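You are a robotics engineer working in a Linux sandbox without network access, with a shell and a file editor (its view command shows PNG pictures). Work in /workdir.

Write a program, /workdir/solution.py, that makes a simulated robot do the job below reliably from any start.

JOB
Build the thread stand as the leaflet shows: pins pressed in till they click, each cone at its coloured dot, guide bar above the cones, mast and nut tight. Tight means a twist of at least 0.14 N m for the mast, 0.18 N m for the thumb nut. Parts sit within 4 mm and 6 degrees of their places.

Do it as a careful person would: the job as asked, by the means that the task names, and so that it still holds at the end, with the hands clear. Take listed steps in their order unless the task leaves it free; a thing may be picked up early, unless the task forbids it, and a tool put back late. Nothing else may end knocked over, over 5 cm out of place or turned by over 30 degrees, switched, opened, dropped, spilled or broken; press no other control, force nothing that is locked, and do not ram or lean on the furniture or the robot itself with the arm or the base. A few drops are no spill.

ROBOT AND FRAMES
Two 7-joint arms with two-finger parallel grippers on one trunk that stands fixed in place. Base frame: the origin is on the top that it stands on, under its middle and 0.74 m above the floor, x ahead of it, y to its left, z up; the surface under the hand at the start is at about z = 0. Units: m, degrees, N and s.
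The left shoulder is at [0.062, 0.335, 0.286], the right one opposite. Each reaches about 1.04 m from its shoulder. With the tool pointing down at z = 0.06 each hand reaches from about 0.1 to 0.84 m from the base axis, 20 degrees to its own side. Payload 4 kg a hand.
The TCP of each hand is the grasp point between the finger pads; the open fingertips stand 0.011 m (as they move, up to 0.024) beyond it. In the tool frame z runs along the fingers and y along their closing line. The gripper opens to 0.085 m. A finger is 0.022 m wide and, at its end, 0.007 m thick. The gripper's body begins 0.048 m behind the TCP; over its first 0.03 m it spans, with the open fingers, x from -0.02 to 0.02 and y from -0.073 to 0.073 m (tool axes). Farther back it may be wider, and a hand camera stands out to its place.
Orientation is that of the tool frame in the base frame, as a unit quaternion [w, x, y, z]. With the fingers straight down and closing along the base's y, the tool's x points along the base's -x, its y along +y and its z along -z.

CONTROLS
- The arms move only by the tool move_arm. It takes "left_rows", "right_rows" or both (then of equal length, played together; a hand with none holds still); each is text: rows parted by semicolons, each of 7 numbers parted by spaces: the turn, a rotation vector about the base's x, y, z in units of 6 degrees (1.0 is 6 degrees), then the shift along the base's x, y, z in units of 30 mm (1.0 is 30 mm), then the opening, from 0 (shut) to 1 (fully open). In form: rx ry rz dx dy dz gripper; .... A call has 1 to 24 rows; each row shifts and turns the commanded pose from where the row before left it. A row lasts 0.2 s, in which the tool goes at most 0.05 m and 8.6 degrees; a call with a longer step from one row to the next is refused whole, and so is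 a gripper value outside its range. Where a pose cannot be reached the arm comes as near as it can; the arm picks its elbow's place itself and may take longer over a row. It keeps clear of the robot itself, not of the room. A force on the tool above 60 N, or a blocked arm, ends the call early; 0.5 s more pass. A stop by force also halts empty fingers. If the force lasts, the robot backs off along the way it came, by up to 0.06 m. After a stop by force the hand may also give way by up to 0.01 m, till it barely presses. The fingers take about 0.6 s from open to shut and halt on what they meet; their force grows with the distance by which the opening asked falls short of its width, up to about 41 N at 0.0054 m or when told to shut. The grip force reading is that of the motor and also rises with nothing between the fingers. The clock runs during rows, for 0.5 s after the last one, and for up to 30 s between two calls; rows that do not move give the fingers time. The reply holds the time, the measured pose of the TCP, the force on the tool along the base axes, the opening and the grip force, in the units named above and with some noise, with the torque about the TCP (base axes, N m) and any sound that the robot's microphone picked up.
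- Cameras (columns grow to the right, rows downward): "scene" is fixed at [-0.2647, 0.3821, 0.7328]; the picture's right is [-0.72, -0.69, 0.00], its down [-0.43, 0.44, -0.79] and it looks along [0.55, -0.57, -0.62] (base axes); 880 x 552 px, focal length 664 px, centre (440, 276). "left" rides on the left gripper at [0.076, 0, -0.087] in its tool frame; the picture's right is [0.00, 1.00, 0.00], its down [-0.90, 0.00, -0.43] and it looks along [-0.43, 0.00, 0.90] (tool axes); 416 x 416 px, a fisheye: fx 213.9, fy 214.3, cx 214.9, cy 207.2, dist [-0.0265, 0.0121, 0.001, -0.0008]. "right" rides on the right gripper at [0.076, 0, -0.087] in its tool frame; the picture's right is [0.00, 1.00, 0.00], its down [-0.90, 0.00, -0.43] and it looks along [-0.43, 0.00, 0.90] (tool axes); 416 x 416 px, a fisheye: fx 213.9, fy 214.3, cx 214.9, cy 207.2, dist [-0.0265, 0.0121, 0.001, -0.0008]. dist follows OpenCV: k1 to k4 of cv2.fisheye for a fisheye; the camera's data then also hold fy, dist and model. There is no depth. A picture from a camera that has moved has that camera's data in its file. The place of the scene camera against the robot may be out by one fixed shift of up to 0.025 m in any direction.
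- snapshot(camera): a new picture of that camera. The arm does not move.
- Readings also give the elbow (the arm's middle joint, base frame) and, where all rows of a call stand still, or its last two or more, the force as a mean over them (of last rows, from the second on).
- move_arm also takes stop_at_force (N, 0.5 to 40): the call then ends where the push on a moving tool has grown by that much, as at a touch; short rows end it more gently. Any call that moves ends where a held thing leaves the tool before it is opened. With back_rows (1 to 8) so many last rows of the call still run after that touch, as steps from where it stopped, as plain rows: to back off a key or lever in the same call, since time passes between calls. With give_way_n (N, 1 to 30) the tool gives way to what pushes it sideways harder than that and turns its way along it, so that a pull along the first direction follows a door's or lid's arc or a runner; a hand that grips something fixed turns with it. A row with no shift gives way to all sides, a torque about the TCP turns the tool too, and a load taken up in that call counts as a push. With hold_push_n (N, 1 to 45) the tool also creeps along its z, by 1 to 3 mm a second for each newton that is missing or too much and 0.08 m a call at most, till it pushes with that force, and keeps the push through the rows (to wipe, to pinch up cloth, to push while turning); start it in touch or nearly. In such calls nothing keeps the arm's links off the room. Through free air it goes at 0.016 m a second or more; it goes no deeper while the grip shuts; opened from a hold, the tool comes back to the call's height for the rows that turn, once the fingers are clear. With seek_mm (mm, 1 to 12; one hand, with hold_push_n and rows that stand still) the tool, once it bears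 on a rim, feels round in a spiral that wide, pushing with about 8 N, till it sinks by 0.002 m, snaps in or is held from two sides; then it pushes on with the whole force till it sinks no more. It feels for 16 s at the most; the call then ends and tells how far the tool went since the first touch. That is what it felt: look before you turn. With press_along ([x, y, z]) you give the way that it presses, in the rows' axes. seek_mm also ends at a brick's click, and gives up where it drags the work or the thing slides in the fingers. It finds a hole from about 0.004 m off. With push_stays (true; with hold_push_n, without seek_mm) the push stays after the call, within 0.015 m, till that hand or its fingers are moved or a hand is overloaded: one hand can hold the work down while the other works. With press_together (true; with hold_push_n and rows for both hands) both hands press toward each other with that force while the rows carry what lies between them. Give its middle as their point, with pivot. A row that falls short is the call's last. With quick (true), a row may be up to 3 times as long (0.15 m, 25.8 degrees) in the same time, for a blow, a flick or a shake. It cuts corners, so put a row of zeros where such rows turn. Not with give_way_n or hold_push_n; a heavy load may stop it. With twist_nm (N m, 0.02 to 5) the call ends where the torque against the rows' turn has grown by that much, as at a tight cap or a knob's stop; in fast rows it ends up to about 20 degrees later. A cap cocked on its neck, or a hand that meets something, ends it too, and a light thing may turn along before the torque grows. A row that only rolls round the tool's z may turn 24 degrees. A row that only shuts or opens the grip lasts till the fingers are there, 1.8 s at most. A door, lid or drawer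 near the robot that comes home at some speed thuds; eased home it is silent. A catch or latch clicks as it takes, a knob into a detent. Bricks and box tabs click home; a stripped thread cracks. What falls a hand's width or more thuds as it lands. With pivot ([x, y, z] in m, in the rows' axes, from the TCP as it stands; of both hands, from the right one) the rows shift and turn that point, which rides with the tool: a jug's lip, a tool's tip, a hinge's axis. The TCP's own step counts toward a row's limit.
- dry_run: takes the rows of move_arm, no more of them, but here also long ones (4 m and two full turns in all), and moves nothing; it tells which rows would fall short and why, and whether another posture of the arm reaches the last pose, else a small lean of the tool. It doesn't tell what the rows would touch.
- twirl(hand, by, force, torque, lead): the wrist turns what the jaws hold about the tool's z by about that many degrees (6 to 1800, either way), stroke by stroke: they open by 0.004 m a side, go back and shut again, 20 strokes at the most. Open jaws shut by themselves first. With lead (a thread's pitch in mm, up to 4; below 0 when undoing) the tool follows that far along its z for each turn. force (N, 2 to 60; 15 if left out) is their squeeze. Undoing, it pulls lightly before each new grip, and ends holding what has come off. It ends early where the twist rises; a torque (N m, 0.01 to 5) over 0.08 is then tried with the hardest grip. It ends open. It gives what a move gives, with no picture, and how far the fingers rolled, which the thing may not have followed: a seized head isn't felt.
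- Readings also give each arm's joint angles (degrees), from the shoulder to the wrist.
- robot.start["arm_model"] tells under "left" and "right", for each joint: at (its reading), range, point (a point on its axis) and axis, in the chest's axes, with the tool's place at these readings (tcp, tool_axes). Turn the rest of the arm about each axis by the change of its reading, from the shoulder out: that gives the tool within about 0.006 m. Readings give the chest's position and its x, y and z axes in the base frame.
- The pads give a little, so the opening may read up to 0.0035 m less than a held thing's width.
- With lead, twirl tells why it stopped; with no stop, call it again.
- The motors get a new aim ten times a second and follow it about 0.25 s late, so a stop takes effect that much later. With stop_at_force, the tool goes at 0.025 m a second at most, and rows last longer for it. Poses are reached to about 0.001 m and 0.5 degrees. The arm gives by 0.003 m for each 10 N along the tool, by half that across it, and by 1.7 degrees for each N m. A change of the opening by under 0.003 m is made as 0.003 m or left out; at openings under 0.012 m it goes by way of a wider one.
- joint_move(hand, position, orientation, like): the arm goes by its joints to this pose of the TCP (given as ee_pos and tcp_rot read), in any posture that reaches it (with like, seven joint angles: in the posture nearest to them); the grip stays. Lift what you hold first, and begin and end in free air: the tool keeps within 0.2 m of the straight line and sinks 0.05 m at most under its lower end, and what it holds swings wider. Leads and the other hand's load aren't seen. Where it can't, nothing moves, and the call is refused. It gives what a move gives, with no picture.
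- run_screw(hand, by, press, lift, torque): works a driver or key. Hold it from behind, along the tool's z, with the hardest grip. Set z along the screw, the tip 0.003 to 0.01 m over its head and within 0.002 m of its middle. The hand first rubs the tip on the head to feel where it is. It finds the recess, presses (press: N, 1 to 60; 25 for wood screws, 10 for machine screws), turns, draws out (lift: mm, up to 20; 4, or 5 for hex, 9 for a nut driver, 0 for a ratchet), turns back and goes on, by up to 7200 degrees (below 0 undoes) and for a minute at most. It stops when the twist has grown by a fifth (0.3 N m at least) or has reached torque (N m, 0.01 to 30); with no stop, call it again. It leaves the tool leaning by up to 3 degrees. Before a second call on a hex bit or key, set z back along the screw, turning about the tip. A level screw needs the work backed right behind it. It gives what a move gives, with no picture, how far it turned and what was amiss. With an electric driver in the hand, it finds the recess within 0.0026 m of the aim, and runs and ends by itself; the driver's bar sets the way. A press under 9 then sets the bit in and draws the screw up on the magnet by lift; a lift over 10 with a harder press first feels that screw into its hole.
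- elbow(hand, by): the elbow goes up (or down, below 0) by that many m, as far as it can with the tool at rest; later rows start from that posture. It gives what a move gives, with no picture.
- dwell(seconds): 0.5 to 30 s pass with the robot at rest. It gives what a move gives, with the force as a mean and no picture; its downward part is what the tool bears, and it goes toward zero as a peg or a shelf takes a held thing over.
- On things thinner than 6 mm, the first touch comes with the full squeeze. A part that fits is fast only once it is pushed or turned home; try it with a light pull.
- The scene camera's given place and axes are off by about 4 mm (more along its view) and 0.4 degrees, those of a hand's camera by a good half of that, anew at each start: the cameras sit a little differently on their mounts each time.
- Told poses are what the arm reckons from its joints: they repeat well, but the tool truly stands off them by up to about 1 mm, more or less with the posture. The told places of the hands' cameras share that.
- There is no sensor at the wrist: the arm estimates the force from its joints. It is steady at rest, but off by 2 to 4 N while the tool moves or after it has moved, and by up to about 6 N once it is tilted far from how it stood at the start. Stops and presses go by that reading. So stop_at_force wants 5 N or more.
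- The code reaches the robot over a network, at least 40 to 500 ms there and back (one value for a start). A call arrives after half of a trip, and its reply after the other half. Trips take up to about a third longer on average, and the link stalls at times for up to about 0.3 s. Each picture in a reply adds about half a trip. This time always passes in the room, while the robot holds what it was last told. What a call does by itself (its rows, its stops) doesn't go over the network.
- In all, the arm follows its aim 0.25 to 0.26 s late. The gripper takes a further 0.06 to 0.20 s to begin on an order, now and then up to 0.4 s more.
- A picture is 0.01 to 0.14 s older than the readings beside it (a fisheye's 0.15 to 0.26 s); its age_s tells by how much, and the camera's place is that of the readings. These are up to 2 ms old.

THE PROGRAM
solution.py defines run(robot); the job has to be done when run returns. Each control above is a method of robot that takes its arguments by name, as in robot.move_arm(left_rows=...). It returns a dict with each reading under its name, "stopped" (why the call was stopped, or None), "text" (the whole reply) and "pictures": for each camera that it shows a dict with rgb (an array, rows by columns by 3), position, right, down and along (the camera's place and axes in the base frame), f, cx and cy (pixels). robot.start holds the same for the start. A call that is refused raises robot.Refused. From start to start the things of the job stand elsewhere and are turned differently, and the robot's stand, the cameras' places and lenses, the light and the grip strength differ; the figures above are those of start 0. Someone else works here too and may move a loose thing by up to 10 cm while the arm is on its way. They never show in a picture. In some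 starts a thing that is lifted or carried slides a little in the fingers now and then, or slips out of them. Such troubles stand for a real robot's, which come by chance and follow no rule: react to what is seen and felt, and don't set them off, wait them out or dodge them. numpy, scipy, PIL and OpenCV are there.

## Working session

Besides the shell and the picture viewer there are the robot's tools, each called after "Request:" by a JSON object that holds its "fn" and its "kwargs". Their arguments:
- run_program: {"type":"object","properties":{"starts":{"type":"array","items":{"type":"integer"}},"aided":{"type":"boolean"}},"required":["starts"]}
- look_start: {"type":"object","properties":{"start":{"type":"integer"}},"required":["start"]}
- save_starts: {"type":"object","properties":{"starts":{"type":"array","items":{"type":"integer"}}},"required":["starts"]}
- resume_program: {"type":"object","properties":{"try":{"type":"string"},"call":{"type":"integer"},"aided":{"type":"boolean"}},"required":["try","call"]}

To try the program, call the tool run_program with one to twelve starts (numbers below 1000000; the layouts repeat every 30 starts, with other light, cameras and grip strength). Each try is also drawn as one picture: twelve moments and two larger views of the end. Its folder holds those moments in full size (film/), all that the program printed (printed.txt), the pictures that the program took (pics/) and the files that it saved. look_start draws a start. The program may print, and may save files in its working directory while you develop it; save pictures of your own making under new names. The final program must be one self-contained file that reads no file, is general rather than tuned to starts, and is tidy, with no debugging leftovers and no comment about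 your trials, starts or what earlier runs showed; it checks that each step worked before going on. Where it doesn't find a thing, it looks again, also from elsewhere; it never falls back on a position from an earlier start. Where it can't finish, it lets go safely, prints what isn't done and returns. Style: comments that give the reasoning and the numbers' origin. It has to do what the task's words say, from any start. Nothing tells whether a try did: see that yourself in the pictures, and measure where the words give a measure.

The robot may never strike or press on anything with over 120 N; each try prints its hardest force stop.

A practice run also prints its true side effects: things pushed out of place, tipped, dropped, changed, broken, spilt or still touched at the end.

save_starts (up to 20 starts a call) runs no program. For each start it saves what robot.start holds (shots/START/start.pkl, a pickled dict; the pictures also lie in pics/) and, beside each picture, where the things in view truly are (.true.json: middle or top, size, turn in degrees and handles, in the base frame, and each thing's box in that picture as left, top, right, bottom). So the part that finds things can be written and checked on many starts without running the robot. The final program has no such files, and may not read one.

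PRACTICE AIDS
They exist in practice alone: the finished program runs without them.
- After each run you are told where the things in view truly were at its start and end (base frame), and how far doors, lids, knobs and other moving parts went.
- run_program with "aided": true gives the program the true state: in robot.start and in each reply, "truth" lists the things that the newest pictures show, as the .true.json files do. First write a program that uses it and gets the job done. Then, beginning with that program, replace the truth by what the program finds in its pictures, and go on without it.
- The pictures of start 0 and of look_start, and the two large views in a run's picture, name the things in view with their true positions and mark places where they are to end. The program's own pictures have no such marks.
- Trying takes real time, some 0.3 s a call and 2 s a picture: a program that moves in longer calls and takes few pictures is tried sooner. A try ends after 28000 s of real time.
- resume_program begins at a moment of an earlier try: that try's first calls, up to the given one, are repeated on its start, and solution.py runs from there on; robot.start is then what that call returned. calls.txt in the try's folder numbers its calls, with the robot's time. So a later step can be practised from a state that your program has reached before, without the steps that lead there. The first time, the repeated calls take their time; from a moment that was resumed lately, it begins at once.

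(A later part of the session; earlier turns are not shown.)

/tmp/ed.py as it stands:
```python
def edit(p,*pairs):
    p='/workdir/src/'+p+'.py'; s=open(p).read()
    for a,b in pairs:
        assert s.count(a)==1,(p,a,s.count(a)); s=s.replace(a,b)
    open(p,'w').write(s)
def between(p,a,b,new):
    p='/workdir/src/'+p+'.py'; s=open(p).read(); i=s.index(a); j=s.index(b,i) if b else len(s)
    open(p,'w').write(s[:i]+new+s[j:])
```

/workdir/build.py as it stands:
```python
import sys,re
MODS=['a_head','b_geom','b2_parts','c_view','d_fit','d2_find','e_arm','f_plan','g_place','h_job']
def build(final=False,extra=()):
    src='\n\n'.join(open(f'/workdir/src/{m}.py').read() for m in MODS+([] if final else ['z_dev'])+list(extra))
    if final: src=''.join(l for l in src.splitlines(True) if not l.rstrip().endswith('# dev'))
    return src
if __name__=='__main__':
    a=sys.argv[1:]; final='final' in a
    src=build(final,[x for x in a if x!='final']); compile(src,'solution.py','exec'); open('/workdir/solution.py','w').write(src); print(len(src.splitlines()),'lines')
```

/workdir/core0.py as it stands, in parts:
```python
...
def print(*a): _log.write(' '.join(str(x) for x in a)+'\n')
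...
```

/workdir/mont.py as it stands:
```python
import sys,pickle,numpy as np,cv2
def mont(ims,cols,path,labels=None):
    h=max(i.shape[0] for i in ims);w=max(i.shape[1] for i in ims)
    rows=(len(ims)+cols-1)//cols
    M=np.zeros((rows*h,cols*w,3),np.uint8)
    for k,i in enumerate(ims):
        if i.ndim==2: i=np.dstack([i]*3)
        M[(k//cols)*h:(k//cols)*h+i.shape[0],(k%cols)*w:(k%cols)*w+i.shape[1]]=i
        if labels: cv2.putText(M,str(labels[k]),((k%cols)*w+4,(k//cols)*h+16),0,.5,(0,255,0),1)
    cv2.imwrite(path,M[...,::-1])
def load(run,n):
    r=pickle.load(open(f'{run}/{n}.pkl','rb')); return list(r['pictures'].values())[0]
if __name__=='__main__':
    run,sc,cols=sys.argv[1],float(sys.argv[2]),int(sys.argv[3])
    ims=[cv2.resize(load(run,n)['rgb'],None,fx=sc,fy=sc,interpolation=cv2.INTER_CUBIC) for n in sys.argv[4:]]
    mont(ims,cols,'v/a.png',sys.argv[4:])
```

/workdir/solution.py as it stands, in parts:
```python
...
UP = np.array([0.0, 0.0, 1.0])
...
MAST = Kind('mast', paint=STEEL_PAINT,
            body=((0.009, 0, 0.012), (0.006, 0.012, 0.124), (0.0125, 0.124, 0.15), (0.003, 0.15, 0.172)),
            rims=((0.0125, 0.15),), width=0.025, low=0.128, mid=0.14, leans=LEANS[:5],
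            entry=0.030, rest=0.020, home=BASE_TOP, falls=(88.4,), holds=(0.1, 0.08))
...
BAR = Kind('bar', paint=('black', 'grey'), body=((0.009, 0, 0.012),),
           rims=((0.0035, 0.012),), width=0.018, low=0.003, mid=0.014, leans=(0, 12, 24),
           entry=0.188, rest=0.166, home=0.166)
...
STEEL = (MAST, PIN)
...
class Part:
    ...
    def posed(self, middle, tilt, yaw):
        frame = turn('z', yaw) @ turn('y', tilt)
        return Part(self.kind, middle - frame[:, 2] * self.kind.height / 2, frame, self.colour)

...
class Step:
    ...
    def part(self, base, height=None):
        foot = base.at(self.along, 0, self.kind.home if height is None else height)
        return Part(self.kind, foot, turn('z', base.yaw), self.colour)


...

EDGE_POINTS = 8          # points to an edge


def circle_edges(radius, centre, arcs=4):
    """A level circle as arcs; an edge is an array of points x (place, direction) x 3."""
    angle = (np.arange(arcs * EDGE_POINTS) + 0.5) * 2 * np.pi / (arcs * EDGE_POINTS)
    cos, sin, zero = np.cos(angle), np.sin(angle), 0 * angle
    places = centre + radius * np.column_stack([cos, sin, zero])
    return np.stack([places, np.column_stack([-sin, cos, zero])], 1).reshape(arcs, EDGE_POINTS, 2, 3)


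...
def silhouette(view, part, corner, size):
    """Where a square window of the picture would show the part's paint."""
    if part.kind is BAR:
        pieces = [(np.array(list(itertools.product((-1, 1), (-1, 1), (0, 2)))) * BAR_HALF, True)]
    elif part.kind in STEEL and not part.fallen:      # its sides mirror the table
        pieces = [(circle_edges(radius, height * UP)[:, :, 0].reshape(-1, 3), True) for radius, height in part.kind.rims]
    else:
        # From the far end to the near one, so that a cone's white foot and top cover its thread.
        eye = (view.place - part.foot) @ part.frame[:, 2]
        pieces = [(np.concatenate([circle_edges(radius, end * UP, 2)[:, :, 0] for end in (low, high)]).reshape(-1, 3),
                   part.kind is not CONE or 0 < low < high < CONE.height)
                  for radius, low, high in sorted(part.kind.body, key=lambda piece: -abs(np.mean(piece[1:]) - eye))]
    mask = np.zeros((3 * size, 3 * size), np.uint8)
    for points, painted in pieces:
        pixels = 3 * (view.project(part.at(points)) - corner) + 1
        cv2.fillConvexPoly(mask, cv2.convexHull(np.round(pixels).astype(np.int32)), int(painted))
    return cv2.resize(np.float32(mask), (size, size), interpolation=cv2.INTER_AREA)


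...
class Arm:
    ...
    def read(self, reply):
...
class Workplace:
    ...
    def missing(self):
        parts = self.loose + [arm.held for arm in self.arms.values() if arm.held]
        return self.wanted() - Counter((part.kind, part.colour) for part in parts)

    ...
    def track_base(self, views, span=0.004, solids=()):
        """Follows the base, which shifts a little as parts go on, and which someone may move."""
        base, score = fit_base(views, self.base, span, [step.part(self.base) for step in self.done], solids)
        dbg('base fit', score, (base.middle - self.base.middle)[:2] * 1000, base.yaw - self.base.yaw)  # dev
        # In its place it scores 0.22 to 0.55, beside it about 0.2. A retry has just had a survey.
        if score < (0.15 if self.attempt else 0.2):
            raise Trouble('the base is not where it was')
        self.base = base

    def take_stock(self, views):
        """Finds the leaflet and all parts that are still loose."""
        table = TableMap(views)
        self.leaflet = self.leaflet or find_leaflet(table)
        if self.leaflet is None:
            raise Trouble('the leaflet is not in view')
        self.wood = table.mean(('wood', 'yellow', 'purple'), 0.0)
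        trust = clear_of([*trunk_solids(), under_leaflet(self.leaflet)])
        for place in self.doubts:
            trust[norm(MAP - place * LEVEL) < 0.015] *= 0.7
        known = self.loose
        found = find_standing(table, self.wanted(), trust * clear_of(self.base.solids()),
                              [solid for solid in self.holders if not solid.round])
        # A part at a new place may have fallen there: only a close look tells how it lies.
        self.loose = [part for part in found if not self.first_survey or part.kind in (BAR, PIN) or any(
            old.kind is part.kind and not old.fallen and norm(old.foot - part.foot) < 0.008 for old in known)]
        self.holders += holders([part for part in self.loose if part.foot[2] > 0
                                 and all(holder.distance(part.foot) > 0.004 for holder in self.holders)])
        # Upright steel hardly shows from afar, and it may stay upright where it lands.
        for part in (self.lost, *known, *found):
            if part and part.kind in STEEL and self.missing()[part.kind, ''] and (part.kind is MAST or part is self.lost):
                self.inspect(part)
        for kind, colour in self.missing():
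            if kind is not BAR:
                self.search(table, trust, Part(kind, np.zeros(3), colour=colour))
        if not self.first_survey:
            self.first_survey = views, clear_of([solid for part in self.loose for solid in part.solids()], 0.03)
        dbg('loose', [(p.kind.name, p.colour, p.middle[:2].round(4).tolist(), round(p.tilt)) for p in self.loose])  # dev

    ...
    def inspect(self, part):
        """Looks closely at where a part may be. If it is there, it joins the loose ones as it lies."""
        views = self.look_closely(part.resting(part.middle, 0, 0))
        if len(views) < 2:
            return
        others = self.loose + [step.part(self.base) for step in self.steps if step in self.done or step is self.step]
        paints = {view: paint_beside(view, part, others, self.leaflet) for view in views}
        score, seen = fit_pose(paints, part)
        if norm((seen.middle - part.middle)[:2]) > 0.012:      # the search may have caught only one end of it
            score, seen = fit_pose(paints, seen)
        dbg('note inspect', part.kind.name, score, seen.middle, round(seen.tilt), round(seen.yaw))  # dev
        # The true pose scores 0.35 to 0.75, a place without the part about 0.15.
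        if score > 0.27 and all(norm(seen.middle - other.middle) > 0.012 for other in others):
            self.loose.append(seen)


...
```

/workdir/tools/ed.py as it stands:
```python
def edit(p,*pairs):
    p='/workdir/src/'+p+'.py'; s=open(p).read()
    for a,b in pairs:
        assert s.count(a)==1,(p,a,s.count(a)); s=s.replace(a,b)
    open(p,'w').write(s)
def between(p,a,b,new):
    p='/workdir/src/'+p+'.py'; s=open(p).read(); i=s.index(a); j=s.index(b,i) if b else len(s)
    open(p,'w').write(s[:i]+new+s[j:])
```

```bash
cd /workdir && sed -n 1,260p src/h_job.py
```

```text
# ---------------------------------------------------------------- the job

# The share of its place that a part's paint has to fill: between what shows there with it and without.
# Much of a cone is hidden by its white top, and the bar's place has the black caps behind it.
LEAST_PAINT = {SEAT: 0.6, CONE: 0.2, CAP: 0.6, BAR: 0.72, NUT: 0.4}
LEAST_TORQUE = {MAST: 0.14, NUT: 0.18}      # N m, from the job
TORQUE = {MAST: 0.3, NUT: 0.24}             # the mast has to stay tight while the nut is worked
THREAD_LEAD = 1.0                           # mm, an M6 thread
MOST_SKEW = 4.5                             # of the bar: the job's 6 degrees, less the pictures' error
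ATTEMPTS = 10
MOST_PECKS = 25
OFFSETS = table_grid((-0.0045, -0.0045), (0.0046, 0.0046), 0.00025)


def next_offset(touches):
    """Where to try next with a part that was caught at these places, counted from the first aim.

    The aim is good to about 1 mm, and a miss speaks against the 0.9 mm round it. Where there is a
    chamfer, it rises for 2.8 mm: the lower a touch, the nearer it was. Heights are felt to 0.6 mm.
    """
    touches = np.array(touches)
    apart = norm((OFFSETS[..., None, :] - touches) * LEVEL)
    misfit = np.min([np.var(touches[:, 2] - slope * np.minimum(apart, 0.0028), -1) for slope in (0, 0.8)], 0)
    odds = (np.exp(len(touches) * (misfit.min() - misfit) / (2 * 0.0006 ** 2)) * 0.15 ** (apart < 0.0009).sum(-1)
            / (1 + (norm(OFFSETS) / 0.001) ** 2) ** 1.5)
    return OFFSETS.reshape(-1, 3)[cv2.GaussianBlur(odds, (0, 0), 2).argmax()]


class Job(Workplace):
    """The handling of the parts, step by step."""

    def __init__(self, robot):
        super().__init__(robot)
        self.failures = (Trouble, robot.Refused)
        self.finished = set()         # the steps that are also pressed home or tight, and checked
        self.rolled = Counter()       # degrees that the mast and the nut have been turned

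    # ------------------------------------------------------------ choosing what to pick, and how

    def plan_fetch(self, step, parts):
        """The part, the grip and the column that suit this step best; None if there are none."""
        options = [(grip, part, hand) for part in parts for grip in fitting_grips(part) for hand in HANDS]
        least, plan, places = np.inf, None, {}
        for grip, part, hand in sorted(options, key=lambda option: option[0].cost):
            if grip.cost > least:
                break
            hold = (hand, *grip.held.foot.round(4))
            if hold not in places:
                places[hold] = place_columns(hand, step.part(self.base), grip.held, self.room(hand, placing=step))
            ends = np.array([place.joints for place in places[hold]])
            costs = np.array([place.cost for place in places[hold]])
            if grip.cost + costs.min(initial=np.inf) < least:
                for pick in pick_columns(hand, part, grip, self.room(hand, picking=part)):
                    cost = grip.cost + self.entry_cost(pick) + (costs + swing_cost(ends, pick.joints)).min()
                    if cost < least:
                        least, plan = cost, (part, grip, pick)
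        if plan: dbg('plan', least, plan[2].hand, plan[2].cost, plan[0].foot, plan[1].lean, round(upright_lean(plan[1].held)))  # dev
        return plan

    def plan_relay(self, part):
        """A grip and two columns that take the part to an open spot, as near upright as can be; or None."""
        rooms = {hand: self.room(hand, picking=part) for hand in HANDS}
        spots = self.open_spots(rooms['left'])
        options = []
        for (grip, lean, cost), hand in itertools.product(relay_grips(part), HANDS):
            picks = pick_columns(hand, part, grip, rooms[hand])
            if picks and spots:
                pick = min(picks, key=self.entry_cost)
                options.append((cost + self.entry_cost(pick), grip, pick, lean))
        costs = {}
        for cost, grip, pick, lean in sorted(options, key=lambda option: option[0]):
            if cost > min(costs.values(), default=np.inf) - 30:
                break
            costs.update({(grip, pick, put): cost + put.cost + swing_cost(pick.joints, put.joints)
                          for put in rest_columns(pick.hand, grip, lean, spots, rooms[pick.hand])})
        plans = sorted(costs, key=costs.get)
        if part.kind in STEEL and part.kind is self.step.kind:
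            # It stays lying. Of some 40 of the easier ways to lay it, the one from which it is fetched best.
            laid = {}
            for grip, pick, put in plans[:len(plans) // 2 + 1:len(plans) // 80 + 1]:
                load = grip.held.carried(put.top, put.tool)
                laid[part.resting(load.middle, part.tilt, load.yaw)] = grip, pick, put
            fetch = self.plan_fetch(self.step, laid)
            plans = [laid[fetch[0]]] if fetch else []
        if plans: plan = plans[0]; dbg('note relay', part.kind.name, round(costs[plan]), plan[1].hand, 'lean', plan[0].lean, round(np.degrees(np.arcsin(plan[2].tool[2, 0]))), 'upright', round(upright_lean(plan[0].held)), 'to', plan[2].top)  # dev
        return plans[0] if plans else None

    # ------------------------------------------------------------ picking up and setting down

    def take_hold(self, part, grip, column):
        """Looks closely at the part and grips it; returns the arm and the part as it was seen."""
        kind, tool, seen = part.kind, column.tool, part
        arm = self.enter(column, grip.opening)
        tcp = part.middle - tool @ grip.held.middle
        if not arm.can_go(tcp):
            raise Trouble(f'the {arm.name} arm does not reach the {kind.name}')
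        hover = (headroom(grip.held, tool) + 0.016) * UP
        arm.go(tcp + hover, step=0.025)
        arm.robot.tag = 'hover ' + kind.name  # dev
        if part.fallen: arm.look()  # dev
        if not part.fallen:      # a fallen one has had its close look
            seen, score = fit_part(arm.look(), part, 0.008)
            dbg('hover', kind.name, score, (seen.foot - part.foot)[:2] * 1000, seen.yaw - part.yaw)  # dev
            # A part scores 0.32 and more, the steel ones 0.25; an empty place stays near 0.2.
            if score < (0.2 if kind in STEEL else 0.26) - 0.04 * bool(self.attempt):
                self.doubts.append(part.foot)
                raise Trouble(f'the {kind.name} is no longer where it was', part)
            tool = turn('z', seen.yaw - part.yaw) @ tool
            arm.go(seen.middle - tool @ grip.held.middle + hover, tool)
        arm.reach_down(hover[2])
        arm.set_opening(0)
        dbg('width', kind.name, arm.width * 1000, grip.width * 1000)  # dev
        if abs(arm.width - grip.width) > grip.play:
            self.doubts.append(part.foot)
            raise Trouble(f'the fingers did not close on the {kind.name}', part)
        return arm, seen

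    def pick(self, part, grip, column):
        """Grips the part, notes how it sits in the fingers, and lifts it."""
        try:
            arm, seen = self.take_hold(part, grip, column)
        finally:
            # If this fails, the part's place counts as unknown, so that it gets a close look.
            self.loose.remove(part)
        # The pads centre the part between them and turn it parallel to them; the rest stays as it was.
        frame = turn('y', grip.lean - np.degrees(np.arcsin(arm.tool[2, 0]))) @ grip.held.frame
        middle = (seen.middle - arm.tcp) @ arm.tool * [1, 0, 1]
        arm.held = Part(part.kind, middle - frame[:, 2] * part.kind.height / 2, frame, part.colour)
        arm.source = seen, column
        arm.go(arm.aim + 0.03 * UP, step=0.008)
        arm.withdraw(step=0.02)
        return arm

    def let_go(self, arm, held):
        """Opens, and rises with the fingers closed in again so that they pass the mast."""
        arm.held = None
        arm.set_opening(max(arm.width, held.kind.width) + 2 * FINGER_ROOM)
        arm.go(arm.aim + (headroom(held, arm.tool) + PIN_SLIDE * (held.kind is PIN)) * UP, step=0.01)
        arm.set_opening(max(held.kind.width, 0.014))
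        arm.withdraw()

    def set_down(self, arm):
        """Lowers the held part till it, or a fingertip, touches, and lets go. It may hang lower than thought."""
        arm.feel_down(max(0.0, arm.load.span[0] - 0.012), step=0.005)
        arm.feel_down(min(0.022, arm.load.span[0] + 0.006))
        load = arm.load
        dbg('note down', load.span[0], round(load.tilt), arm.force)  # dev
        self.let_go(arm, arm.held)
        return load

    def put_back(self, arm):
        """Returns the held part to where it was taken from."""
        part, column = arm.source
        arm.withdraw(step=0.02)
        self.enter(column)
        arm.go(arm.aim + (part.middle - arm.load.middle) * LEVEL)
        if part.kind in STEEL and not part.fallen:
            entry = BLOCK_TOP if part.kind is PIN else MAST_FOOT + MAST.entry - BASE_TOP
            self.lower(arm, part.foot, entry, entry, part.foot[2])
        self.set_down(arm)
        self.loose.append(part)

    def relay(self, wanted):
        """Takes a part that has fallen or is hemmed in to an open spot, and stands it up if it can.

        Where no hand gets at it, a neighbour is taken away instead.
        """
        gaps = {part: clearance(wanted.middle[None], np.zeros(1), part.solids())
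                for part in self.loose if part.fallen or part.kind not in STEEL}
        for part in sorted(gaps, key=gaps.get):
            plan = gaps[part] < 0.08 and self.plan_relay(part)
            if plan:
                break
        else:
            raise Trouble(f'no hand gets at the {wanted.kind.name}')
        grip, pick, put = plan
        arm = self.pick(part, grip, pick)
        self.enter(put)
        load = self.set_down(arm)
        standing = part.resting(load.middle, 0, load.yaw)
        if part.fallen:
            self.inspect(standing)
        else:
            self.loose.append(standing)

    # ------------------------------------------------------------ setting a part on

    def touch_down(self, arm, spot, floor):
        """Takes the held part level to above the spot and lowers it till it touches; its foot's height."""
        for _ in range(3):
            error = (spot - arm.load.foot) * LEVEL
            if norm(error) < 0.0003:
                break
            arm.go(arm.aim + error, step=0.02)
        arm.feel_down(arm.load.foot[2] - floor)
        dbg('touch', arm.held.kind.name, (arm.load.foot - spot) * 1000, arm.force, arm.heard)  # dev
        return arm.load.foot[2]

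    def lower(self, arm, spot, entry, catch, rest):
        """Feels the held part onto its pin or stud, or into its hole. True where it has come to bear.

        Its foot meets these at the height entry, can be caught as low as catch, and bears at rest.
        """
        sink, floor = catch - rest, rest - 0.008
        # A part that has slid down in the fingers touches early, and could be taken for a caught one.
        # Where the two heights are close, a touch well beside the way in tells them apart.
        unsure = sink < 0.0105
        lift = (0.004 + sink * unsure) * UP
        touches = []

        def back_off():
            touches.append(np.append((arm.load.foot - spot)[:2], min(arm.load.foot[2], catch + 0.001)))
            arm.go(arm.aim + lift, step=0.008)
        arm.heard = False
        if arm.feel_down(arm.load.foot[2] - entry - 0.005, step=0.004):
            dbg('early', arm.load.foot[2])  # dev
            arm.go(arm.aim + lift, step=0.008)
        for _ in range(MOST_PECKS):
            height = self.touch_down(arm, spot + next_offset(touches) if touches else spot, floor)
            if arm.heard or height < rest + 0.6 * sink:
                return height > rest - 0.003 or arm.heard
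            back_off()
            if unsure:
                unsure = False
                slide = self.touch_down(arm, spot + 0.0065 * arm.tool[:, 1], floor) - catch
                dbg('slide', slide * 1000)  # dev
                back_off()
                if slide > 0.002:
                    arm.held.foot -= slide * arm.tool[2]
                    touches.clear()
        return False

    def set_on(self, arm, step):
        """Takes the held part to its place on the base and lowers it till it bears."""
        kind, target = step.kind, step.part(self.base)
        self.enter_best(place_columns(arm.name, target, arm.held, self.room(arm.name, placing=step)))
        if not arm.can_go(arm.aim + target.foot - arm.load.foot):
            raise Trouble(f'the {arm.name} arm does not reach the place of the {step}')
        # Seen from the posture that does the work, the base's place takes up the arm's own error.
        arm.robot.tag = 'high ' + kind.name  # dev
        high, in_the_way = arm.look(), arm.load.solids()
        self.track_base([high], solids=in_the_way)
        arm.go(arm.aim + self.base.at(step.along, 0, kind.entry + LOOK_HEIGHT) - arm.load.foot, step=0.02)
        arm.robot.tag = 'over ' + kind.name  # dev
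        self.track_base([arm.look(), high], solids=in_the_way + arm.load.solids())
        spot = self.base.at(step.along)
        arm.go(arm.aim + (spot - arm.load.foot) * LEVEL)
        # A seat can also be caught on its socket's rim.
        if not self.lower(arm, spot, kind.entry, PIN.entry if kind is SEAT else kind.entry, kind.rest):
            raise Trouble('it does not go on')

    def is_on(self, step, views=()):
        """Whether the part's paint shows at its place, in these views or else from round about."""
        part = step.part(self.base, step.kind.rest)
        poses = [part.posed(part.middle, 0, part.yaw + skew) for skew in (range(-18, 19, 2) if part.kind is BAR else [0])]

        def shown(views):
            dbg('shown', part.kind.name, [round(float(painted_share(view, part)), 2) for view in views])  # dev
            return bool(views) and any(np.median([painted_share(view, pose) for view in views]) > LEAST_PAINT[part.kind]
                                       for pose in poses)
```

```bash
cd /workdir && sed -n 260,500p src/h_job.py; cat src/z_dev.py; cat /tmp/smoke.py; cat st.py
```

```text
                                       for pose in poses)
        return shown(views) or shown(self.look_closely(part))

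    def bring(self, step):
        """Fetches a part for this step and sets it on."""
        for _ in range(5):      # a cap that is hemmed in and upside down takes three relays or more
            parts = [part for part in self.loose if (part.kind, part.colour) == (step.kind, step.colour)]
            if not parts:
                raise Trouble(f'no loose {step.kind.name} is in view')
            # One that has fallen onto the base would be in the way of the others.
            parts = [part for part in parts if self.base.solids()[0].distance(part.middle * LEVEL) < 0.01] or parts
            plan = self.plan_fetch(step, parts)
            if plan:
                break
            self.relay(parts[self.attempt % len(parts)])
        else:
            raise Trouble(f'no arm can take the {step.kind.name} to its place')
        arm = self.pick(*plan)
        self.set_on(arm, step)
        # From here on the part belongs to the stand, and is not taken back whatever happens.
        held, arm.held = arm.held, None
        self.done.append(step)
        if step.kind is PIN:
            arm.press(PIN.rest - PIN.home + PIN_SLIDE)
            dbg('click', arm.heard)  # dev
            if arm.heard:
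                self.finished.add(step)
        self.let_go(arm, held)
        arm.robot.tag = 'done ' + step.kind.name  # dev
        # The steel parts hardly show; they are checked by the click and the twist.
        if step.kind not in STEEL and not self.is_on(step, [arm.look()]):
            self.done.remove(step)
            raise Trouble('it is not on its place', step.part(self.base))

    # ------------------------------------------------------------ making parts fast

    def press_home(self, step):
        """Presses a pin that did not click in the fingers with their shut tips, which also feel its height."""
        tcp = step.part(self.base, PIN.rest).at(UP * (PIN.height + fingertip(0)))
        arm = self.enter_best([column for hand in HANDS for column in columns(
            hand, np.tile(tcp, (len(YAWS), 1)), tool_frame(YAWS), (0.03, 0.11), hand_balls(0),
            self.room(hand, placing=step))], 0)
        arm.go(tcp + 0.02 * UP, step=0.02)
        arm.heard = False
        there = arm.feel_down(0.03)
        if there:
            arm.press(0.007)
        height = PIN.rest + arm.tcp[2] - tcp[2]
        dbg('note pressed', there, height, arm.heard, arm.force)  # dev
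        arm.withdraw()
        if not there:
            self.done.remove(step)
            raise Trouble('it is not in its socket')
        if not arm.heard and height > PIN.home + 0.002:
            raise Trouble('it does not click home')

    def enter_twirl(self, step):
        """Brings a hand above the mast or the nut, with room for as long a stroke as can be."""
        target = step.part(self.base)
        grip = next(standing_grips(target, (0,)))
        for stroke in (720, 130, 70):
            found = [column for hand in HANDS for column in
                     twirl_columns(hand, target, grip, stroke, self.room(hand, placing=step))]
            if found:
                break
        dbg('twirl', stroke, len(found))  # dev
        return self.enter_best(found, grip.opening), grip, stroke

    def twirl(self, arm, grip, by):
        """Grips the mast or the nut, turns it clockwise and comes up again; returns why it stopped, if it did."""
        kind, tool = grip.held.kind, arm.aim_tool
        rise = headroom(grip.held, tool) + 0.004
        height = max(kind.home, kind.rest - self.rolled[kind] / 360 * THREAD_LEAD / 1000) + rise
        arm.go(self.base.at(0, 0, height) - tool @ grip.held.foot)
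        arm.robot.tag = 'twirl ' + kind.name  # dev
        self.track_base([arm.look()])
        arm.go(self.base.at(0, 0, height) - tool @ grip.held.foot)
        start, posture = arm.aim, arm.joints
        arm.reach_down(rise)
        arm.call('twirl', hand=arm.name, by=by, force=15, torque=TORQUE[kind], lead=THREAD_LEAD)
        arm.aim_here()
        stopped, arm.opening = arm.stopped, arm.width
        dbg('twirled', arm.width, arm.text[-300:].replace('\n', ' / '))  # dev
        # The fingers end 4 mm a side wider than what they held.
        if arm.width < kind.width - 0.004:
            self.done.remove(Step(kind))
            self.rolled[kind] = 0
            raise Trouble('it is not on its stud')
        rolled = re.search(r'fingers rolled: -?([\d.]+)', arm.text)
        self.rolled[kind] += float(rolled[1]) if rolled else by
        arm.set_opening(grip.opening)
        arm.go(start)
        if not stopped:
            arm.swing(posture, start, tool)
        return stopped

    def tighten(self, step):
        """Twirls the mast or the nut till the twist has reached its torque."""
        kind = step.kind
        arm, grip, stroke = self.enter_twirl(step)
        expected = 360 * (kind.rest - kind.home) * 1000 / THREAD_LEAD
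        for _ in range(int(1.5 * expected / stroke) + 1):
            stopped = self.twirl(arm, grip, stroke)
            if stopped:
                break
        dbg('rolled', kind.name, self.rolled[kind], stopped)  # dev
        arm.withdraw()
        told = re.search(r'at about ([\d.]+) N m', stopped)
        twist = TORQUE[kind] if 'rose to the torque' in stopped else float(told[1]) if told else 0
        if twist < 1.2 * LEAST_TORQUE[kind]:
            raise Trouble('it does not get tight')
        # An early stop may be the hand meeting something: it has to come again in another posture.
        if self.rolled[kind] < 0.6 * expected and self.attempt < 2:
            raise Trouble('it stopped turning too early')

    def skewed_bar(self):
        """The bar as it lies, if it is turned too far out of line with the cones; else None."""
        bar = Step(BAR).part(self.base)
        views = self.look_closely(bar)
        if not views:
            raise Trouble('no camera gets a view of the bar')
        self.track_base(views)
        bar = Step(BAR).part(self.base)
        _, skew, _ = fit_level(views, lambda view: part_edges(view, bar), bar.middle, 0.0015, 20,
                               Step(NUT).part(self.base).solids())
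        dbg('note skew', skew)  # dev
        return Part(BAR, bar.foot, turn('z', skew) @ bar.frame) if abs(skew) > MOST_SKEW else None

    def straighten(self, bar):
        """Turns the bar back above the cones. Held 60 mm out, it takes some 5 N under a tight nut."""
        options = [(grip, column) for grip in standing_grips(bar, (0,)) if 0.05 < abs(grip.held.foot[0]) < 0.07
                   for hand in HANDS for column in pick_columns(hand, bar, grip, self.room(hand, placing=Step(BAR)))]
        if not options:
            raise Trouble('no hand gets at the bar')
        grip, column = min(options, key=lambda option: option[0].cost + self.entry_cost(option[1]))
        arm, seen = self.take_hold(bar, grip, column)
        back = turn('z', wrap(self.base.yaw - seen.yaw, 180))
        arm.go(seen.foot + back @ (arm.aim - seen.foot), back @ arm.aim_tool, step=0.003)
        self.let_go(arm, grip.held)

    def align_bar(self):
        for _ in range(4):
            bar = self.skewed_bar()
            if bar is None:
                return
            # Under the tight nut the mast turns with the bar, and anticlockwise it would come loose.
            if Step(NUT) in self.done and wrap(bar.yaw - self.base.yaw, 180) < 0:
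                break
            self.straighten(bar)
        raise Trouble('the bar is not above the cones')

    # ------------------------------------------------------------ the whole job

    def carry_out(self, step):
        if step not in self.done:
            self.bring(step)
        if step.kind is PIN and step not in self.finished:
            self.press_home(step)
        if step.kind in TORQUE:
            self.tighten(step)
        if step.kind in (BAR, NUT):
            self.align_bar()
        self.finished.add(step)

    def clear_hands(self):
        """Puts back what is held, lets go of anything else, and comes up."""
        for arm in self.arms.values():
            if arm.held:
                self.put_back(arm)
            elif arm.opening < arm.width - 0.002:
                arm.set_opening(arm.width + 2 * FINGER_ROOM)
            arm.withdraw()

    def recover(self, step, lost):
        """Takes stock anew, unless the part that was just lost has fallen onto its place."""
        above = lost and lost.kind is step.kind and norm((lost.foot - self.base.at(step.along))[:2]) < 0.004
        # Upright steel hardly shows: it counts as there, till the fingers have felt for it.
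        if above and step not in self.done and (step.kind in STEEL or self.is_on(step)):
            self.done.append(step)
            return
        self.resurvey()
        if (step not in self.done and step.kind not in STEEL and self.missing()[step.kind, step.colour]
                and self.is_on(step)):
            self.done.append(step)

    def persist(self, step=None):
        """Carries out a step, or with none gets the bearings; after a failure it looks and tries again."""
        self.step, self.lost, lost = step, None, None
        for self.attempt in range(ATTEMPTS):
            try:
                if self.attempt:
                    self.clear_hands()
                if step is None:
                    return self.get_bearings()
                if self.attempt:
                    self.recover(step, lost)
                return self.carry_out(step)
            except self.failures as failure:
                dbg('TROUBLE', failure)  # dev
                lost = getattr(failure, 'lost', None)
                self.lost = lost or self.lost
                print(f'{step or "survey"}: {failure}')
                for arm in self.arms.values(): arm.robot.tag = 'trouble'; arm.parked or dev_snap(arm)  # dev
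        raise Trouble(f'the {step or "survey"} failed {ATTEMPTS} times')

    def stand_down(self):
        """Leaves the hands empty and parked, as far as that can be done."""
        with suppress(*self.failures):
            self.clear_hands()
        for arm in self.arms.values():
            with suppress(*self.failures):
                if arm.held:
                    self.set_down(arm)
                arm.withdraw()
                self.park(arm)

    def build(self):
        try:
            self.persist()
            for step in self.steps:
                dbg('=====', str(step))  # dev
                self.persist(step)
            print('The thread stand is built.')
        except Trouble as trouble:
            left = ', '.join(str(step) for step in self.steps if step not in self.finished)
            print(f'Stopped: {trouble}. Not done: {left or "all steps"}.')
        self.stand_down()


def run(robot):
    robot = Recorder(robot); job = Job(robot); _ctx.append(lambda: dev_ctx(job)); return job.build()  # dev
    Job(robot).build()
import pickle, time, traceback
_log = open('log.txt', 'w', buffering=1)
_pics = []; _ctx = []
def dbg(*a):
    _log.write(' '.join(str(np.round(x, 4)) if isinstance(x, (np.ndarray, float)) else str(x) for x in a) + '\n')
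class Recorder:
    def __init__(s, robot):
        s._r = robot; s.start = robot.start; s.Refused = robot.Refused; s.n = 0; s.last = robot.start; s.truth = robot.start.get('truth'); s.tag = ''; s.t0 = time.time()
    def __getattr__(s, name):
        f = getattr(s._r, name)
        def call(**kw):
            s.n += 1
            show = {k: (f"{v.count(';') + 1}x[{v.split(';')[0]}]" if k.endswith('rows') else np.round(v, 4).tolist() if isinstance(v, list) else v) for k, v in kw.items()}
            try: r = f(**kw)
            except s.Refused as e:
                dbg(f'  #{s.n} {name} {show} REFUSED {e}'); raise
            if name == 'snapshot':
                c = kw['camera']; p = dict(r['pictures'][c]); k = len(_pics); _pics.append(1)
                rec = dict(pic=p, hand=c, read={a: b for a, b in s.last.items() if a.startswith(('left', 'right', 'clock'))}, truth=r.get('truth'), tag=s.tag, call=s.n, ctx=pickle.dumps(_ctx[0]()) if _ctx else None)
                s.truth = r.get('truth')
                pickle.dump(rec, open(f'p{k:03d}.pkl', 'wb')); dbg(f'  #{s.n} snap p{k:03d} {c} {s.tag} real={time.time() - s.t0:.0f}')
            elif name == 'dry_run': dbg(f'  #{s.n} dry {show} {r["text"][:200]}')
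            else:
                s.last = r
                h = kw.get('hand') or ('left' if 'left_rows' in kw else 'right' if 'right_rows' in kw else None)
                if h:
                    extra = [l for l in r['text'].split('\n') if l and not l.startswith(('left_', 'right_', 'chest', 'clock', 'left joints', 'right joints', 'stopped in', 'truth'))]
                    dbg(f'  #{s.n} {name} {show} | t={r["clock"]} p={r[h + "_ee_pos"]} F={r[h + "_wrist_force"]} w={r[h + "_width"]} g={r[h + "_gripper_force"]} J={r[h + "_joint angles"]} stop={r["stopped"]} {extra}'.replace("'", ''))
            return r
        return call
_notes = []
_quiet = [False]
def note(views, models, middle, found, best, solids):
    if _quiet[0]: return
    for v, e in list(zip(views, models))[:1]:
        pts = (e[:, :, 0] - middle) @ turn('z', found[2]).T + middle + found * [1, 1, 0]
        vis = v.shows(e[:, :, 0]) & ~hidden_by(v, e, solids)
        _notes.append(dict(k=getattr(v, 'k', -1), px=v.project(pts)[vis], found=found, score=best))
    pickle.dump(_notes, open('notes.pkl', 'wb'))
def dev_snap(arm):
    arm.robot.snapshot(camera=arm.name)
def dev_ctx(job):
    P = lambda p: p and (p.kind.name, p.foot, p.frame, p.colour)
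    return dict(base=job.base and (job.base.middle, job.base.yaw), done=[(s.kind.name, s.along, s.colour) for s in job.done], loose=[P(p) for p in job.loose],
                held={h: P(a.held) for h, a in job.arms.items()}, mount={h: a.camera.mount for h, a in job.arms.items()}, wood={h: a.camera.wood for h, a in job.arms.items()}, leaflet=job.leaflet)
import sys,time; sys.path.insert(0,'/workdir')
from dv2 import *
g=lib(); globals().update({k:v for k,v in g.items() if not k.startswith('__')})
def mkjob(run):
    S=surveys(g,run)[0]; r=dv.recs('runs/'+run)[0]
    class R:
        Refused=KeyError
        start=r['read']
    job=Job(R); job.base=S[0].base
    for v in S: job.arms[v.hand].camera=v.camera
    for a in job.arms.values(): a.joints=PARKED.copy()
    colours=dict(zip(SOCKETS,CONE_COLOURS))
    job.steps=[Step(MAST), *(Step(kind, along, colours[along] if kind is CONE else '') for kind in (PIN, SEAT, CONE, CAP) for along in sorted(SOCKETS, key=abs)),Step(BAR), Step(NUT)]
    job.take_stock(S)
    return job
if __name__=='__main__':
  for run in sys.argv[1:]:
    t=time.time(); job=mkjob(run); print(run,len(job.loose),job.missing(),round(time.time()-t,1))
    out=[]
    for step in job.steps:
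        t=time.time(); job.step=step
        parts=[p for p in job.loose if (p.kind,p.colour)==(step.kind,step.colour)]
        plan=job.plan_fetch(step,parts)
        if plan:
            out.append(f'{step.kind.name} {plan[2].hand[0]} l{plan[1].lean} c{plan[2].cost:.0f} {time.time()-t:.1f}s'); job.loose.remove(plan[0])
        else:
            grip,pick,put=job.plan_relay(parts[0]); out.append(f'{step.kind.name} RELAY {put.top.round(2)} {time.time()-t:.1f}s')
        job.done.append(step)
        if step.kind in TORQUE:
            target=step.part(job.base); grip=next(standing_grips(target,(0,)))
            out.append('tw '+str([sum(len(twirl_columns(h,target,grip,s,job.room(h,placing=step))) for h in HANDS) for s in (720,130,70)]))
    print(' | '.join(out))
import sys,re,glob,collections,numpy as np
# st.py GLOB : anomalies per run + score statistics
S=collections.defaultdict(list)
num=r'-?\d+\.?\d*(?:e-?\+?\d+)?'
for d in sorted(glob.glob('runs/'+sys.argv[1]),key=lambda x:int(x.split('start')[1])):
    out=[];step='';n='';pic='';tag='';touch=[]
    def flush():
        if len(touch)>1: out.append(f'{step}: {len(touch)} touches '+' '.join(f'{t:.0f}' if t>100 else f'{t:.1f}' for t in (touch if len(touch)<7 else touch[:3]+touch[-2:])))
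        if touch: S['touches '+step.split(' at')[0].split()[-1]].append(len(touch))
        touch.clear()
    for l in open(d+'/log.txt'):
        l=l.rstrip(); m=re.match(r'  #(\d+)',l)
        if m:
            n=m[1]; q=re.search(r'snap (p\d+) \w+ (.*) real',l)
            if q: pic,tag=q[1],q[2]
            if 'REFUSED' in l: S['refused'].append(1)
            if 'stop=' in l and 'stop=None' not in l and not re.search('force on the tool changed|rose to the torque|left the tool|too hard',l): out.append(f'#{n} '+l.split('stop=')[-1][:80])
            continue
        w=l.split(); v=[float(x) for x in re.findall(num,l)]
        if not w: continue
        if w[0]=='=====': flush(); step=' '.join(w[1:]).replace(' at socket',' at')
        elif w[0]=='touch': touch.append(v[2])
        elif w[0] in('hover','done'): S[w[0]+' '+w[1]].append(v[0]); S[w[0]+' off '+w[1]].append(np.hypot(v[1],v[2]))
        elif w[0]=='width': S['width '+w[1]].append(v[0])
        elif w[0]=='base' and w[1]=='fit':
            S['base '+tag].append(v[0])
            if np.hypot(v[1],v[2])+2*abs(v[3])>2.8: out.append(f'{step}: {pic} {tag} base jump {np.round(v,2)}')
        elif w[0] in('TROUBLE','early','slide','note'): flush() if w[0]=='TROUBLE' else 0; out.append(f'{step}: #{n} {pic} {l}')
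        elif w[0]=='rolled': S['rolled '+w[1]].append(v[0]); out.append(l) if 'rose' not in l else 0
        elif w[0]=='click' and w[1]!='True': out.append(f'{step}: no click')
        elif w[0]=='press': S['press force'].append(abs(v[3]))
        elif 'Error' in l: out.append(l)
    flush(); print(d[5:],'\n   '.join(['']+out))
if '-s' in sys.argv:
    for k in sorted(S): print(f'{k:18s} n={len(S[k]):3d}',np.round(np.percentile(S[k],[0,10,50,90,100]),2))
```

```bash
cd /workdir && cat > /tmp/e6.py <<'EOF'
import sys; sys.path.insert(0,'/tmp')
from ed import *
edit('g_place',
("        # In its place it scores 0.22 to 0.55, beside it about 0.2. A retry has just had a survey.\n        if score < (0.15 if self.attempt else 0.2):",
 "        # A retry has just had a survey, which vouches for the base's place: less evidence will then do.\n        if score < GRAIN * (0.75 if self.attempt else 1):"),
("        # The true pose scores 0.35 to 0.75, a place without the part about 0.15.\n",
 "        # A sharp, fully painted outline would score 1. Blur halves that, and half of the part may be hidden.\n"),
("""            if part and part.kind in STEEL and self.missing()[part.kind, ''] and (part.kind is MAST or part is self.lost):
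                self.inspect(part)""",
 """            if part and part.kind in (STEEL if part is self.lost else (MAST,)) and self.missing()[part.kind, '']:
                self.inspect(part)"""))
edit('h_job',
("""            # A part scores 0.32 and more, the steel ones 0.25; an empty place stays near 0.2.
            if score < (0.2 if kind in STEEL else 0.26) - 0.04 * bool(self.attempt):""",
 """            # Its edges have to stand out from the wood's grain. Steel mirrors the table and has faint ones;
            # a retry has just had a survey, so less evidence will do.
            if score < GRAIN * ((1 if kind in STEEL else 1.3) - 0.2 * bool(self.attempt)):"""),
("""        poses = [part.posed(part.middle, 0, part.yaw + skew) for skew in (range(-18, 19, 2) if part.kind is BAR else [0])]
""",
 """        skews = range(-18, 19, 2) if part.kind is BAR else [0]      # the bar is free to turn on its stud
        poses = [part.posed(part.middle, 0, part.yaw + skew) for skew in skews]
"""))
edit('d_fit',
("EDGE_POINTS = 8          # points to an edge\n",
 "EDGE_POINTS = 8          # points to an edge\nGRAIN = 0.2              # the edge score that bare wood can reach: the root of a step of 4 % a pixel\n"),
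("""        pieces = [(circle_edges(radius, height * UP)[:, :, 0].reshape(-1, 3), True) for radius, height in part.kind.rims]
""",
 """        pieces = [(circle_edges(radius, height * UP)[:, :, 0].reshape(-1, 3), True)
                  for radius, height in part.kind.rims]
"""))
EOF
python3 /tmp/e6.py && python3 build.py final && awk 'length>120{print FILENAME": "FNR": "length}' solution.py; grep -nE 'dbg|_quiet|note\(|\.tag|# dev|pickle|_pics|_ctx|dev_' solution.py; python3 -m pyflakes solution.py 2>&1 | head; python3 - <<'EOF'
import ast,re,collections
src=open('/workdir/solution.py').read(); t=ast.parse(src)
words=collections.Counter()
for n in ast.walk(t):
    if isinstance(n,ast.Name) and isinstance(n.ctx,ast.Load): words[n.id]+=1
    if isinstance(n,ast.Attribute) and isinstance(n.ctx,ast.Load): words[n.attr]+=1
for n in ast.walk(t):
    if isinstance(n,(ast.FunctionDef,ast.ClassDef)) and not words[n.name] and not n.name.startswith('__'): print('unused def',n.name)
    if isinstance(n,ast.Attribute) and isinstance(n.ctx,ast.Store) and not words[n.attr]: print('unused attr',n.attr)
    if isinstance(n,(ast.Import,ast.ImportFrom)):
        for a in n.names:
            if not words[a.asname or a.name]: print('unused import',a.name)
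for n in t.body:
    if isinstance(n,ast.Assign):
        for x in ast.walk(n):
            if isinstance(x,ast.Name) and isinstance(x.ctx,ast.Store) and not words[x.id]: print('unused const',x.id)
for f in ast.walk(t):
    if isinstance(f,ast.FunctionDef):
        loads={x.id for x in ast.walk(f) if isinstance(x,ast.Name) and isinstance(x.ctx,ast.Load)}
        for x in ast.walk(f):
            if isinstance(x,ast.Name) and isinstance(x.ctx,ast.Store) and x.id not in loads and x.id!='_': print('unused local',f.name,x.id)
        for a in f.args.args:
            if a.arg not in loads and a.arg!='self': print('unused arg',f.name,a.arg)
import symtable,builtins
st=symtable.symtable(src,'s','exec'); top={s.get_name() for s in st.get_symbols() if s.is_assigned() or s.is_imported() or s.is_namespace()}
def walk(s):
    for y in s.get_symbols():
        if y.is_global() and y.get_name() not in top and not hasattr(builtins,y.get_name()): print('undefined',s.get_name(),y.get_name())
    for c in s.get_children(): walk(c)
walk(st)
EOF
grep -nE '#.*\b(start|run|trial|tri(es|ed)|seen in|observed|earlier)\b' solution.py
```

```text
2291 lines
python3.13: No module named pyflakes
unused def run
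112:# Link lengths and joint ranges as robot.start['arm_model'] gives them. The links' small sideways
1201:            # After a press the commanded pose lies deeper than the hand: start again from here.
1793:        # What looked like it from the start is something else; and it has probably not gone far.
```

```bash
cd /workdir && timeout 500 python3 /tmp/smoke.py 020_start63 2>&1 | tail -5; cat dv2.py | head -30; df -h /workdir | tail -1; free -g | head -2; nproc; du -sh runs
```

```text
020_start63 19 Counter() 8.5
mast r l0 c0 0.7s | tw [277, 497, 717] | pin r l0 c1 3.5s | pin l l0 c8 2.3s | pin r l0 c2 1.7s | pin l l12 c8 1.6s | seat l l36 c8 4.8s | seat r l36 c8 2.5s | seat l l36 c21 3.6s | seat r l36 c8 1.7s | cone l l-24 c64 3.5s | cone r l-12 c2 2.1s | cone r l0 c3 2.7s | cone r l-24 c5 2.5s | cap r l0 c5 8.4s | cap l l0 c5 5.8s | cap r l0 c8 5.7s | cap l l12 c8 3.9s | bar r l12 c16 0.6s | nut r l0 c8 0.6s | tw [279, 499, 719]
import pickle,numpy as np,cv2,glob,re
import dv
from mont import mont
def lib():
    import build
    g={'dbg':lambda *a:None,'note':lambda *a:None,'_quiet':[True]}
    exec(compile('\n\n'.join(open(f'/workdir/src/{m}.py').read() for m in build.MODS),'lib','exec'),g); return g
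def load(g,run,pat='.'):
    "yields (k, view, ctx) with calibrated cameras"
    out=[]
    for k,r in enumerate(dv.recs('/workdir/runs/'+run)):
        if not re.search(pat,r['tag']): continue
        c=pickle.loads(r['ctx']); h=r['hand']; cam=g['Camera'](); cam.mount=c['mount'][h]; cam.wood=c['wood'][h]
        v=dv.view(g,r,cam); v.k=k; v.run=run; v.call=r['call']
        K={n.lower():g[n] for n in 'MAST PIN SEAT CONE CAP BAR NUT'.split()}
        P=lambda p:p and g['Part'](K[p[0]],p[1],p[2],p[3])
        v.base=c['base'] and g['Base'](*c['base']); v.done=[g['Step'](K[s[0]],s[1],s[2]) for s in c['done']]
        v.loose=[P(p) for p in c['loose']]; v.held=P(c['held'][h]); v.leaflet=c['leaflet']; v.kind=K.get(r['tag'].split()[-1]); v.ctx=c
        out.append(v)
    return out
def runs(pat): return sorted(x.split('/')[-1] for x in glob.glob('/workdir/runs/'+pat))
def patch(v,px,half,size=240,marks=(),img=None):
    sc=size/(2*half); M=np.array([[sc,0,size/2-sc*px[0]],[0,sc,size/2-sc*px[1]]])
    im=cv2.warpAffine(v.rgb if img is None else img,M,(size,size),flags=cv2.INTER_CUBIC)
    if img is None: im=np.clip(im*(210/max(np.percentile(im,97),1)),0,255).astype(np.uint8)
    for pts,col in marks:
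        for p in np.reshape(pts,(-1,2)): cv2.circle(im,tuple(np.round((M[:,:2]@p+M[:,2])*8).astype(int)),7,col,-1,cv2.LINE_AA,3)
    return im
def surveys(g,run):
    "groups of survey views, with the cameras' final calibration; .base/.done/.leaflet as the program then had them"
/dev/vda        252G  6.3G   75G   8% /
               total        used        free      shared  buff/cache   available
Mem:               3           0           3           0           0           3
2
4.6G	runs
```

```bash
cd /workdir && cat > /tmp/e7.py <<'EOF'
import sys; sys.path.insert(0,'/tmp')
from ed import *
edit('h_job',
("        self.failures = (Trouble, robot.Refused)\n",
 "        self.failures = (Trouble, robot.Refused, ValueError)      # the last: a fit that has no view to work on\n"))
EOF
python3 /tmp/e7.py && python3 build.py final && awk 'length>120{print FILENAME": "FNR": "length}' solution.py; rm -rf src_025; cp -r src src_025; cp solution.py /workdir/tools/solution_025.py; tail -32 solution.py
```

```text
2291 lines
                return self.carry_out(step)
            except self.failures as failure:
                lost = getattr(failure, 'lost', None)
                self.lost = lost or self.lost
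                print(f'{step or "survey"}: {failure}')
        raise Trouble(f'the {step or "survey"} failed {ATTEMPTS} times')

    def stand_down(self):
        """Leaves the hands empty and parked, as far as that can be done."""
        with suppress(*self.failures):
            self.clear_hands()
        for arm in self.arms.values():
            with suppress(*self.failures):
                if arm.held:
                    self.set_down(arm)
                arm.withdraw()
                self.park(arm)

    def build(self):
        try:
            self.persist()
            for step in self.steps:
                self.persist(step)
            print('The thread stand is built.')
        except Trouble as trouble:
            left = ', '.join(str(step) for step in self.steps if step not in self.finished)
            print(f'Stopped: {trouble}. Not done: {left or "all steps"}.')
        self.stand_down()


def run(robot):
    Job(robot).build()
```

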